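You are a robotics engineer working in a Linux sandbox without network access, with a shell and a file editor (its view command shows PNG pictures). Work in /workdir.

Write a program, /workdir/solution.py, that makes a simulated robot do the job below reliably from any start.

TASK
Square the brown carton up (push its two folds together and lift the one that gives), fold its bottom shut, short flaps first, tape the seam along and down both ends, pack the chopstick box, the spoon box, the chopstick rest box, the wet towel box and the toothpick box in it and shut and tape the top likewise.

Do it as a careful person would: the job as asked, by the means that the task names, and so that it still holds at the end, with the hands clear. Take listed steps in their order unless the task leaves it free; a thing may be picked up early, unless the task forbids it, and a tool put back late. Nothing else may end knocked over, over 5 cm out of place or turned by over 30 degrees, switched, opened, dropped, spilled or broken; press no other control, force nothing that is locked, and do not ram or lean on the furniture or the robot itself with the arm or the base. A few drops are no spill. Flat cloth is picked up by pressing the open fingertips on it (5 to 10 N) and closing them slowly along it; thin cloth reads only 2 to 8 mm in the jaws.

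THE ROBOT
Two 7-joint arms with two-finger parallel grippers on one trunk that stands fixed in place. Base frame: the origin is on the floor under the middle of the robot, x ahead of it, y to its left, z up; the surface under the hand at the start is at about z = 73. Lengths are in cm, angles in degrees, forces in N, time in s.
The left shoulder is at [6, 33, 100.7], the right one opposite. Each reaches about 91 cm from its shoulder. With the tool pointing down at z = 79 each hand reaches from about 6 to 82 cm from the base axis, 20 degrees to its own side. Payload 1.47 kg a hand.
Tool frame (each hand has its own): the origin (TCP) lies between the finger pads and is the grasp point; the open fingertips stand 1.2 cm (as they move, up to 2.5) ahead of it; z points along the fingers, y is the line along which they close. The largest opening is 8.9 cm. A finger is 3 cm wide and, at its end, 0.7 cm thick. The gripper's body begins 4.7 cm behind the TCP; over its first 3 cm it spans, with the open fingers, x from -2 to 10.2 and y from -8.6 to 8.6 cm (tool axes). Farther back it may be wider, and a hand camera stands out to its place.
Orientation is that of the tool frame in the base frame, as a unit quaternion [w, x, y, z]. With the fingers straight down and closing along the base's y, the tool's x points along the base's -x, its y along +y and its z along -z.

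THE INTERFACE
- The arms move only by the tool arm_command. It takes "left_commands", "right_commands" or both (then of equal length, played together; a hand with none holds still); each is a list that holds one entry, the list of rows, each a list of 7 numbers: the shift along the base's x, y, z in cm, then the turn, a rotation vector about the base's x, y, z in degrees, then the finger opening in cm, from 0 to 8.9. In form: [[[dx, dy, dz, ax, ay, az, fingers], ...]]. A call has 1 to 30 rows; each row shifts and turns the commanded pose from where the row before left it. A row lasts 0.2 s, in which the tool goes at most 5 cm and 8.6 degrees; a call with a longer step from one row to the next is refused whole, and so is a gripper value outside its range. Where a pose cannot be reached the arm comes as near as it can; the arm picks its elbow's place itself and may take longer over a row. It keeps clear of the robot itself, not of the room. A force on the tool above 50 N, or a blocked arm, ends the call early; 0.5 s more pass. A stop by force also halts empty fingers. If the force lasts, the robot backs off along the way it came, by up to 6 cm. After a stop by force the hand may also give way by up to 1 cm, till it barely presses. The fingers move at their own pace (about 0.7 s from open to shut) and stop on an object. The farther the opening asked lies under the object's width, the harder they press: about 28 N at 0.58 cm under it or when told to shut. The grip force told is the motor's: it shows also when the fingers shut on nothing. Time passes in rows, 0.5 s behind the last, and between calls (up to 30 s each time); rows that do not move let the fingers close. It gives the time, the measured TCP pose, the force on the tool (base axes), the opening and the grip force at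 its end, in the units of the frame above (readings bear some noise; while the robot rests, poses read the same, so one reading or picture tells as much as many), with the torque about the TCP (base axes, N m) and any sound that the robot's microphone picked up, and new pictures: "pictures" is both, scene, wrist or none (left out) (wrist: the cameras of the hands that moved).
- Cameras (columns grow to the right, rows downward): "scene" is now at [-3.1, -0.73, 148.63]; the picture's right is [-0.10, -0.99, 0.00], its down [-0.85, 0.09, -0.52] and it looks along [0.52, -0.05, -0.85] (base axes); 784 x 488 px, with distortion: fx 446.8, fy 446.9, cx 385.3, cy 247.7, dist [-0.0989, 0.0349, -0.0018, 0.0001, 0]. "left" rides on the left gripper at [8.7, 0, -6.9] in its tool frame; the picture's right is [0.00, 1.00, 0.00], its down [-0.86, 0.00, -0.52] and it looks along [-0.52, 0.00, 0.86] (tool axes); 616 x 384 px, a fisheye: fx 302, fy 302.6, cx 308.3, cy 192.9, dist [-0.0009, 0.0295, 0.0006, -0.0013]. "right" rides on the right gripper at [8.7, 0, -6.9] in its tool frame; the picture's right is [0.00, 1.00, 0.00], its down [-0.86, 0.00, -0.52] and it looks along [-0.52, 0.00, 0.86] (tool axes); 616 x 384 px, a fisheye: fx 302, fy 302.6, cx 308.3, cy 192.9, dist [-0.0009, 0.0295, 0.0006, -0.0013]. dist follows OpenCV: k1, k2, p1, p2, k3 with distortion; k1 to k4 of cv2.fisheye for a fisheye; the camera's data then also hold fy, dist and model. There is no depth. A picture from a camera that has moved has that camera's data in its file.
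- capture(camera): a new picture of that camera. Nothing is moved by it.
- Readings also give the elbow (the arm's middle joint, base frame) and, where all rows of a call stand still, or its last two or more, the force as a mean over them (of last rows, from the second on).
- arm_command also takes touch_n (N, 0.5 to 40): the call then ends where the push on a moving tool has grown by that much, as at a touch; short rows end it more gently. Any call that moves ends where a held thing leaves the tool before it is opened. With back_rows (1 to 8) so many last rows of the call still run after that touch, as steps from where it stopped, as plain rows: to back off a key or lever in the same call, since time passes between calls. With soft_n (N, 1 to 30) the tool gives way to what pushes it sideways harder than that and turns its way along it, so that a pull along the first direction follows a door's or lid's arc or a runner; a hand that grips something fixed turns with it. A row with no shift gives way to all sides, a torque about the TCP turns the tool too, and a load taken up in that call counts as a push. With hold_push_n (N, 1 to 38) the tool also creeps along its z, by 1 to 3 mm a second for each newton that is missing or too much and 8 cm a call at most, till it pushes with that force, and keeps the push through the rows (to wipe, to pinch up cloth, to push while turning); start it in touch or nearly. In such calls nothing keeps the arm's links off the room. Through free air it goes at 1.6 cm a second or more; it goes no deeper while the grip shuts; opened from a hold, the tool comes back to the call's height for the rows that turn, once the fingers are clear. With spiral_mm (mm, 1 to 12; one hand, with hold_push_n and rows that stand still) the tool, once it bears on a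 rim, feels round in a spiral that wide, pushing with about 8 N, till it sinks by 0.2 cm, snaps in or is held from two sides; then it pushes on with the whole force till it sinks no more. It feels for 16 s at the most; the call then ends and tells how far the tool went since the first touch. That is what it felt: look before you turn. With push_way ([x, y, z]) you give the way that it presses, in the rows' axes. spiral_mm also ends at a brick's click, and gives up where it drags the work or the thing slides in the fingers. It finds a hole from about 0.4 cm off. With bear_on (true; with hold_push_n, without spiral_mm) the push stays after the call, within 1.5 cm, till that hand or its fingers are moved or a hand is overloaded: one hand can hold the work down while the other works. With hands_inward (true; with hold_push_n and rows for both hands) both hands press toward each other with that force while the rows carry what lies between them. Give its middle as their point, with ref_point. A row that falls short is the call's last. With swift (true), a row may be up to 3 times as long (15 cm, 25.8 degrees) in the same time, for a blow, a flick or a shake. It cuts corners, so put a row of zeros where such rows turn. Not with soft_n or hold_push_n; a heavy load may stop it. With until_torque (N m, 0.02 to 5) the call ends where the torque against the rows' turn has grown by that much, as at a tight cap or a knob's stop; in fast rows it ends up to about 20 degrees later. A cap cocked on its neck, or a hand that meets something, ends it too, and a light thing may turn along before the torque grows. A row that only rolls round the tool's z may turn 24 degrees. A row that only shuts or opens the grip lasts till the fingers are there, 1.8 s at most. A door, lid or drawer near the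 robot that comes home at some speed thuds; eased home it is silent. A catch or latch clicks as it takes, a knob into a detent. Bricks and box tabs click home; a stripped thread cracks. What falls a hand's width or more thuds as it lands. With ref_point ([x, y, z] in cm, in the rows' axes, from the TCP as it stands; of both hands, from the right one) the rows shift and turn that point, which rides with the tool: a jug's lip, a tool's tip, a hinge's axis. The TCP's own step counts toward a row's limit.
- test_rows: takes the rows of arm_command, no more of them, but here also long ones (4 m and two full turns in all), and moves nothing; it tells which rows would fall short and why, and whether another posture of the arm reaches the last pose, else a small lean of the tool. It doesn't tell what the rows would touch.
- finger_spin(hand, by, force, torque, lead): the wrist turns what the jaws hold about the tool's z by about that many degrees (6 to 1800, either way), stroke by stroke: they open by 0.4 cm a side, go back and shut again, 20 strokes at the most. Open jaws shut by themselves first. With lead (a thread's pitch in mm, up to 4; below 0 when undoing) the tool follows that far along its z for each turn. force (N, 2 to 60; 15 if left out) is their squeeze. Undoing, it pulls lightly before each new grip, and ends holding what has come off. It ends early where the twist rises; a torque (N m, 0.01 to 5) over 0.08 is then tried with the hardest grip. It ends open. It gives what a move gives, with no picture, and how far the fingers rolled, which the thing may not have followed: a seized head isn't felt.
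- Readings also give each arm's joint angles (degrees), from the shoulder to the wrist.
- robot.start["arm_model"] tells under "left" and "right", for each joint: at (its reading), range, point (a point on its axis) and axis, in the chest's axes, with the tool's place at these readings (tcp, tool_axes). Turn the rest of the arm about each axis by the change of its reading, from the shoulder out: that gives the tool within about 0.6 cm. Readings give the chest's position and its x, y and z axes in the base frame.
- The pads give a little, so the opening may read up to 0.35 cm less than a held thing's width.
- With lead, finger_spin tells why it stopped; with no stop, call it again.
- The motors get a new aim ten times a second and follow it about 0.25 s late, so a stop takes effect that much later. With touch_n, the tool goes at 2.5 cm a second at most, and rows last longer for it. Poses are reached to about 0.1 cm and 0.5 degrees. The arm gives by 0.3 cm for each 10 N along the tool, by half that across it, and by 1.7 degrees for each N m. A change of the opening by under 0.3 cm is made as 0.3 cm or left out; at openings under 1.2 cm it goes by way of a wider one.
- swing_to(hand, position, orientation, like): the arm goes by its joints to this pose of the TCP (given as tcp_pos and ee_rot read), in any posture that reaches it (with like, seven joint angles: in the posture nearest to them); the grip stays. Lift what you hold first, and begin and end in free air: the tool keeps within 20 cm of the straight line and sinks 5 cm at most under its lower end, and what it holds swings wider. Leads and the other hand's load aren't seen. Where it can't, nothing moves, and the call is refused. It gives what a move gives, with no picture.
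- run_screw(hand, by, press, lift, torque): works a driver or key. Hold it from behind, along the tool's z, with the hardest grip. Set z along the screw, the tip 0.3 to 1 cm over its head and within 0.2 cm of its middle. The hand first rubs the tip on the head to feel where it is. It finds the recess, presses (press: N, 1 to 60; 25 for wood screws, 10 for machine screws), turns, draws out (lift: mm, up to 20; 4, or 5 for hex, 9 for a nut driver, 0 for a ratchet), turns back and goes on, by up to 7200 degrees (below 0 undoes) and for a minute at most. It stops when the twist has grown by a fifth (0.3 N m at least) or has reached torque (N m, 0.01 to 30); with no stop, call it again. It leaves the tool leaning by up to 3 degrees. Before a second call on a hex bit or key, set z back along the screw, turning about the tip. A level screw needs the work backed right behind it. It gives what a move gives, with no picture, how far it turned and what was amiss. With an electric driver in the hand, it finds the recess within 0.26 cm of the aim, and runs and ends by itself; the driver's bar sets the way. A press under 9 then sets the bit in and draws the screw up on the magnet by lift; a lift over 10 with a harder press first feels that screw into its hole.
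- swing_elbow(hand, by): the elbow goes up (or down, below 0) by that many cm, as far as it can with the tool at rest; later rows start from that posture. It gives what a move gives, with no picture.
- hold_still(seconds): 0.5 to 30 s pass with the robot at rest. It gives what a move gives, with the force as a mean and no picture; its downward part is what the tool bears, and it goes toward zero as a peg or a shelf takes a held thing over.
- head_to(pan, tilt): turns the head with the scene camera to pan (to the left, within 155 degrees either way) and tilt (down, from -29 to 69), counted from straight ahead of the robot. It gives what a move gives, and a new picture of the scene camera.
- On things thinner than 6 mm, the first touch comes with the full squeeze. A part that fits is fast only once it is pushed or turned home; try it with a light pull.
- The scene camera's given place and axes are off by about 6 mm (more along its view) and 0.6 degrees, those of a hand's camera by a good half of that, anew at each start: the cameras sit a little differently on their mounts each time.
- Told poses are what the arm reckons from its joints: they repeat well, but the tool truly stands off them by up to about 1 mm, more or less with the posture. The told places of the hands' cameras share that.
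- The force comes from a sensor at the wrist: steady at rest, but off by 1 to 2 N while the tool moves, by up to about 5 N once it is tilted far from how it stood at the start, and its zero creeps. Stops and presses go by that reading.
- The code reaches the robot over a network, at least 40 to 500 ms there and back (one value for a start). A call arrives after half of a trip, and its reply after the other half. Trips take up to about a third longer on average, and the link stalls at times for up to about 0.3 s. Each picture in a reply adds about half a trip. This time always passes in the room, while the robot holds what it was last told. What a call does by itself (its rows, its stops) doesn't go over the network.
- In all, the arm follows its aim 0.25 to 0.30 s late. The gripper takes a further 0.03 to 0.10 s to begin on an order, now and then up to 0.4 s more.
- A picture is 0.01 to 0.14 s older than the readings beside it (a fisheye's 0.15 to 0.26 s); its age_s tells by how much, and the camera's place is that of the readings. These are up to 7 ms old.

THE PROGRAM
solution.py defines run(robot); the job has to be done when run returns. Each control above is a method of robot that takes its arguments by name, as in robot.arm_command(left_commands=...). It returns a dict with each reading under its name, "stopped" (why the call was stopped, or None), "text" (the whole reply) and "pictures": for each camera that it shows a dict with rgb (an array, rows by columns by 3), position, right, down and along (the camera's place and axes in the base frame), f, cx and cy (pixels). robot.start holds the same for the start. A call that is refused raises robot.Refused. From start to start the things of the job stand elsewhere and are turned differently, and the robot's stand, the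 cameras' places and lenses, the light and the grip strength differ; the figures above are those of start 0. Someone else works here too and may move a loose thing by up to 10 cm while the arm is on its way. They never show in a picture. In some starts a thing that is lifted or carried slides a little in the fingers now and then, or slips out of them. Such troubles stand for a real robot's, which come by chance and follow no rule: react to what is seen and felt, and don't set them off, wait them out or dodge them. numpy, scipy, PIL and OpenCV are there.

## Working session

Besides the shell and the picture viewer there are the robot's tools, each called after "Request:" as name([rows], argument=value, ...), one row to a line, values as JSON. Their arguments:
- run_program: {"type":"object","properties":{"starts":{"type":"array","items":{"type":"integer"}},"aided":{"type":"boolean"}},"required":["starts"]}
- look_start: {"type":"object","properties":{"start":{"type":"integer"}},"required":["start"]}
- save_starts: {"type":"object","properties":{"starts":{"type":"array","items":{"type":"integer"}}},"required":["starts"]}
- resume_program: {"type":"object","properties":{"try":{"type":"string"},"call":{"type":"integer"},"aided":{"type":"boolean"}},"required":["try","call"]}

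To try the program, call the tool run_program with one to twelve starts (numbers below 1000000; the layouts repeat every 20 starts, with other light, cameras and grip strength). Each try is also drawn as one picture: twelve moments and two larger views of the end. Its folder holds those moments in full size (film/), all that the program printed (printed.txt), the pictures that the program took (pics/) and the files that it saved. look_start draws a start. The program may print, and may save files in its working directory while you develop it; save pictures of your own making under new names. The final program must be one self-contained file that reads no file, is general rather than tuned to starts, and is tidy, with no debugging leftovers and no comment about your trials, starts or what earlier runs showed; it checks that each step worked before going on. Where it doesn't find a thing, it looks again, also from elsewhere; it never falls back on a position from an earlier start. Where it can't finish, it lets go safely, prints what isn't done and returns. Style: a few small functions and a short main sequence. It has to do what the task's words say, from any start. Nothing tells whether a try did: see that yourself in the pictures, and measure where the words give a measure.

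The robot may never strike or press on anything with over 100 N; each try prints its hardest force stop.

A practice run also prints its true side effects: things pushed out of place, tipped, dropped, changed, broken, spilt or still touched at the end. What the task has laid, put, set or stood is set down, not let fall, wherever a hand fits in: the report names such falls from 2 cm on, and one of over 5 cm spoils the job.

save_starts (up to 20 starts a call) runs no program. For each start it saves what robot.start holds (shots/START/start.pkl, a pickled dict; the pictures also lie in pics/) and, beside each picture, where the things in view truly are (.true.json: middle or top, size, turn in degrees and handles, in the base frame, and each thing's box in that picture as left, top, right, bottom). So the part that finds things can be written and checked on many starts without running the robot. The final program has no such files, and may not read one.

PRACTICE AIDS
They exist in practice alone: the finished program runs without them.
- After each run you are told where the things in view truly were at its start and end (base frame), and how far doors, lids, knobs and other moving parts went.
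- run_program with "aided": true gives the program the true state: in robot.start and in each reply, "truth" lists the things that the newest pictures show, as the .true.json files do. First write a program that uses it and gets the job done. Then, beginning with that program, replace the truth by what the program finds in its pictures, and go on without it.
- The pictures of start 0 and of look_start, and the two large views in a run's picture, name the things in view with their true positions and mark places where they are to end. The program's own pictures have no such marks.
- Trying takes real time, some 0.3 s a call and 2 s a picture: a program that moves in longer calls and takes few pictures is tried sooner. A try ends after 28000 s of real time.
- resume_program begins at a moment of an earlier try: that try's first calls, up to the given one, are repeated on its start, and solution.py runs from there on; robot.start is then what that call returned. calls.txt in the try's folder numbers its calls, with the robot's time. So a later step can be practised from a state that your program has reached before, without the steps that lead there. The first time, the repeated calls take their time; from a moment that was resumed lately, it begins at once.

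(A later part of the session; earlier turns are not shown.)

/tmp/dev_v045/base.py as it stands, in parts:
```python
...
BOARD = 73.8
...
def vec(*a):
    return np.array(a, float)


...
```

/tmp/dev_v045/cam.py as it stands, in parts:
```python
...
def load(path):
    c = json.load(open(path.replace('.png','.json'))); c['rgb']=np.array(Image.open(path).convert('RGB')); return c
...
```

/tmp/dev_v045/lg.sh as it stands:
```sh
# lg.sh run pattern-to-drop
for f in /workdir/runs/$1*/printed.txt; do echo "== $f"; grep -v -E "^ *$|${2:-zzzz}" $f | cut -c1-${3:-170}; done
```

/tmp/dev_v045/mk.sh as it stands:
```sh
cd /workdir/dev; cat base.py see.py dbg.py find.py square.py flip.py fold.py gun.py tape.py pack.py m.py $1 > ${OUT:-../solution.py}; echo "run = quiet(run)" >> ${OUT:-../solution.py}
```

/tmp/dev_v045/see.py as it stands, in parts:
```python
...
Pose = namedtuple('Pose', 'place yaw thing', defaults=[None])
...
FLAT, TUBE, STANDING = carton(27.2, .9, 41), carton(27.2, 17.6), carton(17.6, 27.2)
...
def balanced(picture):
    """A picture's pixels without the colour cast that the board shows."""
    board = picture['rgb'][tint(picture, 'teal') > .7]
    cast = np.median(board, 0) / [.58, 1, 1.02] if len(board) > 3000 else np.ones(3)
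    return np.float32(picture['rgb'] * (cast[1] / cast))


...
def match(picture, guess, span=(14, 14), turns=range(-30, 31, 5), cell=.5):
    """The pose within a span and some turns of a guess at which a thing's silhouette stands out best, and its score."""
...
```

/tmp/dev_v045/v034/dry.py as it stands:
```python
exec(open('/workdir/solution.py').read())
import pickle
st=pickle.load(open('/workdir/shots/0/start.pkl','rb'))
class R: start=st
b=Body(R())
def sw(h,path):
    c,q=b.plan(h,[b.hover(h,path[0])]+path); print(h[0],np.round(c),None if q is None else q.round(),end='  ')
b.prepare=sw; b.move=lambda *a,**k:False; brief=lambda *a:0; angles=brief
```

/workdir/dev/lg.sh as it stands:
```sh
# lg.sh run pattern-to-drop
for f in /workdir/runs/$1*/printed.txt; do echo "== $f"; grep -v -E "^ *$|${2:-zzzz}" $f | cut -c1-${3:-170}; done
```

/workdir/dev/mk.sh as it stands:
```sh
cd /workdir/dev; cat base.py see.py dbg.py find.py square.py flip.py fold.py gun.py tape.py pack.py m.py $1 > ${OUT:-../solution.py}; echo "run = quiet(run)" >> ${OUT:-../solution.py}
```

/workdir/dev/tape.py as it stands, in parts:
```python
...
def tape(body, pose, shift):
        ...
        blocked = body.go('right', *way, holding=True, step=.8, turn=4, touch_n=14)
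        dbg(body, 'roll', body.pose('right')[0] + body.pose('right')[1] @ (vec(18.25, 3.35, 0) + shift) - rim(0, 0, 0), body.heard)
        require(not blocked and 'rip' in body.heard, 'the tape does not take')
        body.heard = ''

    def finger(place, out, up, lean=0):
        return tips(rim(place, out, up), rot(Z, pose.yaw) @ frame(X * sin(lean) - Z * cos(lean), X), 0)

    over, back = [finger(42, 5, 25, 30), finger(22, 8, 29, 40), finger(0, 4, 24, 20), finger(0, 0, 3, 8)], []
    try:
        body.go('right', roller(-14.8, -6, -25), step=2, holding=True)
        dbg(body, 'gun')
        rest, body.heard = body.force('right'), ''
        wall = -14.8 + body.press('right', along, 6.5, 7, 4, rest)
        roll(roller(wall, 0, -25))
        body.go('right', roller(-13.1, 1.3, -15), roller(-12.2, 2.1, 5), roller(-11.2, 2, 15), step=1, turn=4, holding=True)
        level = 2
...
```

```bash
cd /workdir/dev; sed -i 's/finger(0, 4, 24, 20)/finger(1, 3, 23, 30)/' tape.py
python3 dry4.py "case(18,60.2,0,HALF_SHUT,[36,-49,-9,125,-18,83,27]); case(1,61,-3,HALF_SHUT);case(1,61.5,0,HALF_SHUT);case(1,62.5,0,HALF_SHUT);case(18,58,0,HALF_SHUT); case(0,48,-7,HALF_SHUT); case(0,46,6,HALF_SHUT); case(0,45,-2,HALF_SHUT); case(0,52,0,HALF_SHUT); case(0,52,0,SHUT); case(0,46,0,SHUT); case(1,61.5,0,SHUT)"; python3 dry.py 1 18 8 2>&1 | cut -c1-170
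```

```text
18 60.2 0 18.7 gap 12.2 L4.5 R4.8 [60.  0. 96.] [ 60.  23. 105.] J1,J3 [18. 20.] [61. -3.] start [36. -9.]
1 61 -3 18.7 gap 11.2 L4.5 R4.8 [61. -3. 96.] [ 62.  20. 105.] J1,J3 [22. 19.] [45. 18.] start [18. -1.]
1 61.5 0 18.7 gap 12.0 L4.5 R4.8 [61.  0. 96.] [ 61.  23. 105.] J1,J3 [18. 19.] [53.  8.] start [24. -3.]
1 62.5 0 18.7 gap 11.7 L4.4 R4.8 [62.  0. 96.] [ 62.  23. 105.] J1,J3 [19. 18.] [53.  7.] start [24. -3.]
18 58 0 18.7 gap 12.6 L7.9 R6.2 [ 37.  27. 120.] [ 58.  27. 110.] J1,J3 [-2.  9.] [49. 25.] start [19. -1.]
0 48 -7 18.7 gap 13.6 L7.9 R6.5 [ 37.  26. 120.] [ 52.  23. 110.] J1,J3 [-5. 10.] [-78. 123.] start [3. 6.]
0 46 6 18.7 gap 12.2 L7.9 R7.5 [ 37.  28. 120.] [ 44.  25. 112.] J1,J3 [9. 5.] [50. 31.] start [20. -2.]
0 45 -2 18.7 gap 13.4 L7.9 R7.4 [ 37.  27. 120.] [ 46.  25. 110.] J1,J3 [9. 3.] [-68. 121.] start [3. 6.]
0 52 0 18.7 gap 12.6 L7.9 R6.5 [ 37.  27. 120.] [ 52.  27. 110.] J1,J3 [-7. 11.] [51. 27.] start [19. -1.]
0 52 0 10.3 gap 14.1 L7.5 R7.9 [52.  8. 89.] [ 52.  -1. 103.] J1,J3 [ 3. 20.] [33. 20.] start [14.  1.]
0 46 0 10.3 gap 14.1 L7.5 R7.9 [46.  8. 89.] [ 46.  -1. 103.] J1,J3 [20.  5.] [11. 50.] start [-0.  8.]
1 61.5 0 10.3 gap 13.9 L4.5 R4.8 [61.  0. 87.] [61. 23. 97.] J1,J3 [11. 28.] [49. 16.] start [14.  1.]
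layout 1
The carton is packed and taped.
                                                                                                                                                                          
   10 s
layout 18
The carton is packed and taped.
                                                                                                                                                                          
   10 s
layout 8
  cost flip TUBE left 32.2 [  49.  -71.  -30.  150.   21.   44. -102.]
  cost flip TUBE right 36.8 [ 63. -80. -36. 150.  -4.  41. -83.]
  ! flip TUBE right ['call:135', 'flip:710'] [ 35.2 -17.3  93.6] [  54.  -76.  -90.  179.  -27.   15. -116.] 0.3 12 2 108.0
  ! flip TUBE right ['call:135', 'flip:712'] [ 35.2 -16.3  90.6] [  62.  -72. -100.  179.  -32.    7. -119.] 0.1 10 2 109.0
  ! seal HALF_SHUT right ['call:135', 'lay_strip:1006'] [ 41.9 -27.2 101.6] [  14.  -55.    2.  179. -155.   37.    6.] 0.4 12 2 122.0
  ! seal HALF_SHUT right ['call:135', 'tape:950'] [ 41.6 -25.5 101.6] [  15.  -54.    7.  179. -147.   38.    4.] 0.1 7 2 122.0
  ! seal HALF_SHUT right ['call:135', 'nudge:242'] [ 41.6 -24.5 101.6] [  17.  -53.    9.  179. -143.   39.    3.] 0.0 4 2 123.0
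  ! seal HALF_SHUT right ['call:135', 'roll:940'] [ 41.6 -24.5 102.4] [  17.  -54.    8.  178. -143.   38.    1.] 0.0 2 3 122.0
  cost seal SHUT right 33.6 [  3. -48.   6. 125.   1.  80.   9.]
  ! seal SHUT right ['call:135', 'lay_strip:1006'] [ 41.9 -27.2  93.2] [  -6.  -31.   40.  179. -148.   61.   30.] 3.0 31 2 128.0
  ! seal SHUT right ['call:135', 'tape:950'] [ 41.6 -25.5  93.2] [ -14.  -36.   58.  179. -139.   55.   35.] 0.9 18 2 126.0
  ! seal SHUT right ['call:135', 'nudge:242'] [ 41.6 -24.5  93.2] [ -13.  -35.   59.  179. -136.   55.   33.] 0.0 3 2 126.0
  ! seal SHUT right ['call:135', 'roll:940'] [ 41.6 -24.5  94. ] [ -12.  -38.   57.  179. -137.   52.   33.] 0.0 3 2 126.0
  ! seal SHUT right ['call:135', 'roll:940'] [ 41.6  -1.2 103.3] [ -41. -105.   67.  135. -107.  -27.   -4.] 0.0 2 11 95.0
  ! seal SHUT right ['call:135', 'nudge:242'] [ 41.6  -0.5 102.7] [ -42. -107.   68.  133. -108.  -28.   -1.] 0.0 1 9 94.0
  ! seal SHUT right ['call:135', 'roll:940'] [ 41.6   0.3 102.6] [ -43. -108.   68.  131. -109.  -30.    0.] 0.0 2 8 94.0
  ! seal SHUT right ['call:135', 'nudge:242'] [ 41.6  10.2 101.1] [ -56. -112.   63.  103. -123.  -42.   13.] 0.0 1 4 92.0
  ! seal SHUT right ['call:135', 'roll:940'] [41.6 16.1 99.2] [ -66. -112.   58.   82. -128.  -50.   15.] 0.0 3 4 92.0
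  ! seal SHUT right ['call:135', 'tape:967'] [41.6 28.6 94.4] [ -99. -109.    2.   34.  -89.  -78.   15.] 4.7 0 7 96.0
  ! seal SHUT right ['call:135', 'nudge:242'] [41.6 27.7 93.3] [ -99. -110.    2.   34.  -89.  -79.   16.] 4.0 0 6 95.0
  ! seal SHUT right ['call:135', 'roll:940'] [41.6 27.7 91.4] [ -99. -112.    2.   34.  -89.  -78.   18.] 4.0 1 4 94.0
  ! seal SHUT right ['call:135', 'nudge:242'] [41.6 29.7 91.1] [ -99. -112.    2.   34.  -89.  -77.   18.] 5.6 0 4 94.0
  ! seal SHUT right ['call:135', 'nudge:242'] [41.6 30.7 92.1] [ -99. -111.    2.   34.  -89.  -77.   17.] 6.5 1 5 95.0
  ! seal SHUT right ['call:135', 'nudge:242'] [41.6 30.7 96.6] [ -99. -107.    3.   34.  -89.  -78.   13.] 6.4 4 9 97.0
  ! seal SHUT right ['call:135', 'tape:979'] [ 41.6  26.7 102. ] [ -99. -102.    4.   34.  -90.  -79.   14.] 2.9 5 14 100.0
  ! seal SHUT right ['call:135', 'put_gun:841'] [ 43.4 -24.7 103.9] [ -70. -111.   57.  175.  -49.  -66.  -60.] 0.0 6 5 93.0
  ! seal SHUT right ['call:135', 'put_gun:842'] [ 39.9 -30.3  86.3] [-119.  -79.   88.  104. -131.  -93.   97.] 0.0 6 2 106.0
  ! seal SHUT right ['call:135', 'put_gun:842'] [ 38.9 -28.2  86.3] [-125.  -66.  102.  101. -136.  -93.  129.] 0.0 5 2 112.0
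  ! seal SHUT right ['call:135', 'retire:172'] [ 30. -27. 119.] [ -52.  -18.   45.   91. -167.  -93.  173.] 3.8 6 2 130.0
The carton is packed and taped.
                                                                                                                                                                          
   10 s
```

```bash
cd /workdir/dev; cat > x_from.py <<'E'


_steps = steps
T0 = [0]
_run = run
def run(robot):
    T0[0] = robot.start['t']; _run(robot)
def steps(board, home):
    if T0[0] < 400:
        return _steps(board._replace(place=vec(67.5, 6.5, BOARD)), home)[3:4]
    return _steps(board, home)[10:11]
E
sh mk.sh x_from.py
```

```text
(no output)
```

Request:
resume_program(try="045_start98", call=110, aided=true)

```text
start 98: the program ran to its end; ended at 482 s after 122 calls; force stops 0; side effects: none; picture: runs/046_start98/film.png
truly, at the start (base frame, cm): brown carton middle [64.4, 13.7, 74.0], turned -90.0 degrees; chopstick box middle [70.1, -42.5, 75.2], turned 5.0 degrees; brown carton inside top [59.9, 13.7, 82.6], turned -90.0 degrees; spoon box middle [53.3, 36.8, 75.6], turned -88.0 degrees; chopstick rest box middle [61.3, 36.2, 75.3], turned -93.0 degrees; wet towel box middle [69.3, 36.6, 75.6], turned -89.0 degrees; toothpick box middle [77.3, 39.0, 75.4], turned 167.0 degrees; brown carton back bottom flap middle [54.9, -3.2, 75.0], turned to 0.0 degrees (shut 90.0, open 0.0); brown carton right bottom flap middle [55.2, -6.8, 74.3], turned to -0.0 degrees (shut 90.0, open 0.0); brown carton left bottom flap middle [55.4, 17.2, 74.7], turned to 0.0 degrees (shut 90.0, open 0.0); brown carton front bottom flap middle [55.0, 13.7, 74.0], turned to 0.0 degrees (shut 90.0, open 0.0); brown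 carton back wall middle [64.3, -3.3, 75.0], turned to 178.0 degrees (shut 90.0, open 0.0); brown carton left wall middle [64.4, 17.2, 74.7], turned to 2.0 degrees (shut 90.0, open 0.0); teal prep board middle [64.8, 4.2, 73.4], turned -90.0 degrees
truly, at the end (base frame, cm): brown carton middle [51.5, 0.1, 87.4], turned -90.0 degrees; chopstick box middle [70.1, -42.6, 75.2], turned 5.0 degrees; brown carton inside top [60.2, 0.1, 91.9], turned -90.0 degrees; spoon box middle [53.3, 36.8, 75.6], turned -88.0 degrees; chopstick rest box middle [61.3, 36.2, 75.3], turned -93.0 degrees; wet towel box middle [69.3, 36.6, 75.6], turned -89.0 degrees; toothpick box middle [77.3, 39.0, 75.4], turned 167.0 degrees; brown carton left bottom flap middle [60.2, 8.0, 92.1], turned to 90.0 degrees (shut 90.0, open 0.0); brown carton right bottom flap middle [60.2, -7.8, 92.1], turned to 90.0 degrees (shut 90.0, open 0.0); brown carton front bottom flap middle [55.8, 0.1, 92.5], turned to 90.3 degrees (shut 90.0, open 0.0); brown carton left wall middle [60.2, 12.3, 87.4], turned to 89.8 degrees (shut 90.0, open 0.0); brown carton right wall middle [60.2, -12.1, 87.4], turned to 89.8 degrees (shut 90.0, open 0.0)
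truly, parts that move: brown carton back bottom flap turns from 90 (shut) to 0 (open) degrees: 0 at the start, 0 to 90.3 on the way, 90.2 at the end; brown carton right bottom flap turns from 90 (shut) to 0 (open) degrees: -0 at the start, -0 to 96.9 on the way, 90 at the end; brown carton left bottom flap turns from 90 (shut) to 0 (open) degrees: 0 at the start, 0 to 96.7 on the way, 90 at the end; brown carton front bottom flap turns from 90 (shut) to 0 (open) degrees: 0 at the start, -1.9 to 90.3 on the way, 90.3 at the end; brown carton back wall turns from 90 (shut) to 0 (open) degrees: 178 at the start, 45 to 178 on the way, 90.2 at the end; brown carton left wall turns from 90 (shut) to 0 (open) degrees: 2 at the start, 2 to 135 on the way, 89.8 at the end; brown carton back top flap turns from 90 (shut) to 0 (open) degrees: 0 at the start, -0.5 to 5.7 on the way, 0.3 at the end; brown carton front top flap turns from 90 (shut) to 0 (open) degrees: 0 at the start, -0.6 to 4.6 on the way, 1.1 at the end
```

Request:
resume_program(try="045_start80", call=370, aided=true)

```text
start 80: the program ran to its end; ended at 925 s after 56 calls; force stops 0; side effects: none; picture: runs/047_start80/film.png
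truly, at the start (base frame, cm): chopstick box middle [47.3, -44.6, 75.3], turned 166.0 degrees; brown carton inside top [39.1, 10.6, 82.6], turned -90.0 degrees; spoon box middle [32.3, 33.6, 75.6], turned -88.0 degrees; chopstick rest box middle [40.3, 33.1, 75.3], turned -93.0 degrees; wet towel box middle [48.4, 36.7, 75.6], turned 74.0 degrees; toothpick box middle [59.9, 30.8, 75.4], turned -14.0 degrees; brown carton back wall middle [43.5, -6.4, 75.0], turned to 178.0 degrees (shut 90.0, open 0.0); brown carton back top flap middle [52.9, -6.5, 75.0], turned to 0.0 degrees (shut 90.0, open 0.0); teal prep board middle [44.1, 1.0, 73.4], turned -90.0 degrees; brown carton back bottom flap middle [34.2, -6.4, 75.0], turned to 0.0 degrees (shut 90.0, open 0.0); brown carton front top flap middle [53.0, 10.5, 74.0], turned to 0.0 degrees (shut 90.0, open 0.0); brown carton left wall middle [43.6, 14.1, 74.7], turned to 2.0 degrees (shut 90.0, open 0.0); brown carton left top flap middle [52.6, 14.0, 74.7], turned to 0.0 degrees (shut 90.0, open 0.0); brown carton front bottom flap middle [34.2, 10.6, 74.0], turned to 0.0 degrees (shut 90.0, open 0.0); brown carton left bottom flap middle [34.6, 14.1, 74.7], turned to 0.0 degrees (shut 90.0, open 0.0); red tape gun middle [43.9, -28.4, 76.7], turned 0.0 degrees
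truly, at the end (base frame, cm): brown carton middle [59.9, -1.2, 79.0], turned -88.0 degrees; chopstick box middle [57.6, -1.5, 76.0], turned -88.0 degrees; spoon box middle [45.1, 2.8, 76.3], turned 92.0 degrees; wet towel box middle [51.3, -6.1, 79.3], turned 91.0 degrees; toothpick box middle [52.0, 4.0, 78.3], turned -88.0 degrees; brown carton right top flap middle [51.6, -13.6, 88.0], turned to 1.3 degrees (shut 90.0, open 0.0); brown carton back top flap middle [42.5, -1.7, 88.4], turned to -0.3 degrees (shut 90.0, open 0.0); brown carton left top flap middle [50.8, 10.6, 88.0], turned to 0.9 degrees (shut 90.0, open 0.0); red tape gun middle [44.4, -28.2, 76.7], turned 0.0 degrees
truly, parts that move: brown carton back wall turns from 90 (shut) to 0 (open) degrees: 178 at the start, 45 to 178 on the way, 90.2 at the end; brown carton back top flap turns from 90 (shut) to 0 (open) degrees: 0 at the start, -0.9 to 5.9 on the way, -0.3 at the end; brown carton back bottom flap turns from 90 (shut) to 0 (open) degrees: 0 at the start, 0 to 90.3 on the way, 90 at the end; brown carton front top flap turns from 90 (shut) to 0 (open) degrees: 0 at the start, -0.8 to 4.6 on the way, -0.7 at the end; brown carton left wall turns from 90 (shut) to 0 (open) degrees: 2 at the start, 2 to 135 on the way, 89.8 at the end; brown carton left top flap turns from 90 (shut) to 0 (open) degrees: 0 at the start, 0 to 8.9 on the way, 0.9 at the end; brown carton front bottom flap turns from 90 (shut) to 0 (open) degrees: 0 at the start, -1.4 to 90.3 on the way, 90 at the end; brown carton left bottom flap turns from 90 (shut) to 0 (open) degrees: 0 at the start, 0 to 96.7 on the way, 89.7 at the end
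```

```bash
cd /workdir; sh dev/lg.sh 046_start98 'swing|find |survey|bare|spot' 170 | tail -32; sh dev/lg.sh 047_start80 'swing|bare|spot' 170 | tail -32
```

```text
== /workdir/runs/046_start98/printed.txt
  275 mount [-1.6 -1.  -0.1] r[ 61.5 -26.3 102.1]F[0 0 0]w8.9
  305 press left 22 [18.2  2. ]
  305 angles W 89.8 - 90.2 B 90.0 90.0 90.3 90.3 T 0.0 - -0.1 3.2 [51.5, 0.1, 87.4] -90.0 90
  336 grip 28.0 l[60.1  7.7 94.3]F[ 1  0 18]w8.3 r[ 61.6 -26.9  76.7]F[ 2 -2  1]w2.2
  337 gun [ 3.8 -1.7  0. ] 0 T [-0.11, 0.01, -0.09] F [0.5, -1.6, 2.2]
  348 gun [ 3.9 -1.8  0.3] 62 T [0.16, 0.11, -0.04] F [0.7, 0.2, -1.4]
  352 slide [ 0.1 -0.  -0.5] l[60.1  7.7 94.3]F[ 1 -1 18]w8.3 r[ 60.4 -27.3 101.5]F[ 1  0 -4]w2.2
  354 gun [ 3.9 -1.7  0.3] 87 T [-0.04, 0.02, 0.03] F [0.9, 0.0, -4.0]
  358 press right 6.5 [6.  2.4]
  361 roll [  0.2 -12.9  -0.5] rip, rip l[60.2  7.8 94.3]F[ 1  1 17]w8.3 r[ 60.6 -23.5 107.5]F[ 1 -5 -4]w2.2
  369 press right 7.5 [8.1 1.1]
  371 roll [ 0.2 -7.2  1. ] riprip l[60.2  7.8 94.3]F[ 1  0 17]w8.3 r[ 60.6  -5.6 112.2]F[ 1 -1  4]w2.2
  371 press right 7.5 [7.9 0. ]
  374 roll [ 0.2 -2.2  1. ] rip l[60.2  7.8 94.3]F[ 1  0 17]w8.3 r[ 60.6  -0.6 112.2]F[ 0 -1  4]w2.2
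  374 press right 7.5 [7.7 0. ]
  376 STOP stopped in row 3 (left hand): the held thing left the tool; the commanded pose is now the 
  385 roll [0.2 4.  1.1] rip, rip, rip r[ 60.6  10.2 111.2]F[0 0 0]w2.2
  386 press right 7.5 [7.6 0.3]
  391 roll [0.2 9.7 1.1] rip, rip, rip r[ 60.6  22.8 106.8]F[0 0 2]w2.2
  400 press left 18 [16.   2.1]
  401 press right 7 [7.  0.1]
  408 press right 6 [5.4 1.5]
  408 corner riprip l[60.  -0.2 95.2]F[ 0  0 15]w0.0 r[ 60.4  27.4 103.3]F[ 1  5 -3]w2.2
  410 roll [ 0.1 13.4 -6.1] ripriprip l[60.  -0.3 95.2]F[ 0  0 15]w0.0 r[60.5 27.3 98.8]F[ 1  5 -4]w2.2
  410 gun [ 3.9 -1.6  0.2] 88 T [0.85, 0.07, 0.02] F [0.8, 5.1, -3.6]
      moved red tape gun [60.7, 23.1, 98.2] [65.6, -25.1, 76.9] 1.0 4
  452 gun down 0.43 r[ 61.6 -26.9  77.2]F[ 0  0 -2]w2.2
  478 inspect HALF_SHUT [60.1  0.1] 0.4 q 0.44 0.44 0.45 0.45 0.47 0.50 0.66 0.64 err [-0.1 -0.   0.4]
  479 inspect HALF_SHUT [60.1  0.1] 0.4 q 0.42 0.43 0.43 0.44 0.46 0.48 0.58 0.61 err [-0.1 -0.   0.4]
  482 angles W 89.8 89.8 - B 90.0 90.0 90.3 - T - - - - [51.5, 0.1, 87.4] -90.0 90
The carton is packed and taped.
== /workdir/runs/047_start80/printed.txt
  828 find MAT [43.5  0.5] 0 q 0.55 err None
  836 survey GUN [ 40.3 -29.9] 1.0 q 0.48 err [ 0. -0.  1.]
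  839 survey GUN [ 40.3 -29.8] 1.5 q 0.61 err [0.  0.1 1.5]
  848 survey GUN [ 40.8 -29.9] 1.1 q 0.55 err [ 0.5 -0.   1.1]
  848 mount [-0.6  2.3 -0.2] r[ 41.1 -21.7 101.7]F[0 0 1]w8.8
  853 find HALF_SHUT [52.  -0.5] 5.0 q 0.34 err [ 0.6 -0.6  5. ]
  859 survey HALF_SHUT [51.3  0.1] 0.5 q 0.71 err [-0.1  0.   0.5]
  862 area toothpick box [np.float32(0.0)]
  862 find BOXES[4] [53. 18.] 18 q 0.57 err [  0.6  -0.7 -53. ]
  869 survey BOXES[4] [50.8 19.4] -19.1 q 0.52 err [-1.6  0.7 89.9]
  873 straddle 1.8 0 l[52.5 19.1 83.4]F[ 0  3 -2]w5.9
  877 straddle 1 0 l[52.4 18.5 83.6]F[ 0  2 -1]w5.1
  882 straddle 0.8 0.4 l[52.4 18.3 83.4]F[0 1 0]w5.0
  887 straddle 0.8 -0.4 l[52.6 19.1 82.5]F[0 0 0]w5.0
  891 grip l[52.7 19.1 77.7]F[0 0 0]w3.2
  897 box toothpick box ([51.6, 1.8, 99.5], -47.0, 90) tcp [51.6  1.6 99.6] carton None None
  907 caught 5.68 l[51.6  5.  84.1]F[0 0 0]w3.2
  910 caught 5.73 l[51.7  6.3 84.1]F[0 0 0]w3.2
      moved toothpick box [51.6, 6.5, 84.0] [51.7, 4.1, 78.3] 29.0 90
  917 set down 0.04 l[51.7  3.9 78.4]F[0 0 0]w3.2
  922 box toothpick box ([52.0, 4.0, 78.3], -88.0, 90) tcp [ 51.5   1.6 100.5] carton None None
  925 angles W - - - B - - - - T 0.9 1.3 - -0.3 [59.9, -1.2, 79.0] -88.0 90
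The carton is packed and taped.
```

```bash
cd /workdir/dev; mkdir -p v047; cp base.py see.py find.py square.py flip.py fold.py gun.py tape.py pack.py m.py v047/; OUT=/tmp/old_build.py sh mk.sh
cat > /tmp/c.py <<'E'
import sys,glob,pickle,re
exec(open('/workdir/dev/base.py').read()+open('/workdir/dev/see.py').read())
np.set_printoptions(precision=1,suppress=True)
for r in sorted(glob.glob('/workdir/runs/04[025]_start*')):
    out=[]; board=None
    for f in sorted(glob.glob(r+'/look0[01]*.pkl')):
        d=pickle.load(open(f,'rb'))
        if d['tag']=='find' and d['thing']=='MAT': board=Pose(*d['pose'])
        if d['tag']=='find' and d['thing'] in('FLAT','TUBE') and d['picture']['rgb'].shape[1]==784:
            pic=dict(d['picture']); pic['rgb']=balanced(pic)
            out.append(d['thing']+' %.2f/%.2f'%tuple(match(pic,board._replace(thing=t,yaw=0))[1] for t in (FLAT,TUBE)))
    print(r[-11:],*out[:4])
E
python3 /tmp/c.py
```

```text
040_start41 FLAT 0.78/0.27 FLAT 0.31/0.26 FLAT 0.31/0.26
040_start43 FLAT 0.70/0.25 TUBE 0.26/0.49
040_start44 FLAT 0.76/0.31 TUBE 0.29/0.49
040_start45 FLAT 0.71/0.29 TUBE 0.26/0.49
040_start46 FLAT 0.74/0.35 TUBE 0.27/0.43
040_start50 FLAT 0.69/0.31 TUBE 0.26/0.50
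040_start52 FLAT 0.72/0.27 TUBE 0.24/0.49
040_start53 FLAT 0.80/0.31 TUBE 0.26/0.48
040_start54 FLAT 0.70/0.30 TUBE 0.33/0.38
040_start55 FLAT 0.71/0.23 TUBE 0.28/0.45
040_start57 FLAT 0.81/0.33 TUBE 0.22/0.46
040_start59 FLAT 0.73/0.31 TUBE 0.21/0.45
042_start43 FLAT 0.70/0.25 TUBE 0.26/0.49
042_start45 FLAT 0.71/0.29 TUBE 0.26/0.48
042_start60 FLAT 0.79/0.31 TUBE 0.30/0.52
042_start61 FLAT 0.79/0.25 TUBE 0.29/0.45
042_start62 FLAT 0.72/0.29 TUBE 0.26/0.47
042_start63 FLAT 0.76/0.27 TUBE 0.25/0.47
042_start66 FLAT 0.69/0.34 TUBE 0.23/0.43
042_start67 FLAT 0.76/0.30 TUBE 0.26/0.56
042_start68 FLAT 0.85/0.32 TUBE 0.25/0.49
042_start69 FLAT 0.81/0.32 TUBE 0.24/0.47
042_start71 FLAT 0.78/0.34 TUBE 0.28/0.52
042_start78 FLAT 0.68/0.23 TUBE 0.25/0.42
045_start45 FLAT 0.71/0.29 TUBE 0.27/0.48
045_start70 FLAT 0.80/0.30 TUBE 0.22/0.47
045_start72 FLAT 0.77/0.28 TUBE 0.21/0.46
045_start73 FLAT 0.81/0.31 TUBE 0.24/0.46
045_start74 FLAT 0.61/0.29 TUBE 0.27/0.40
045_start75 FLAT 0.79/0.21 TUBE 0.26/0.43
045_start76 FLAT 0.80/0.33 TUBE 0.24/0.48
045_start77 FLAT 0.76/0.30 TUBE 0.26/0.47
045_start79 FLAT 0.81/0.32 TUBE 0.23/0.51
045_start80 FLAT 0.69/0.29 TUBE 0.25/0.44
045_start85 FLAT 0.70/0.29 TUBE 0.28/0.51
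045_start98 FLAT 0.78/0.24 TUBE 0.30/0.44
```

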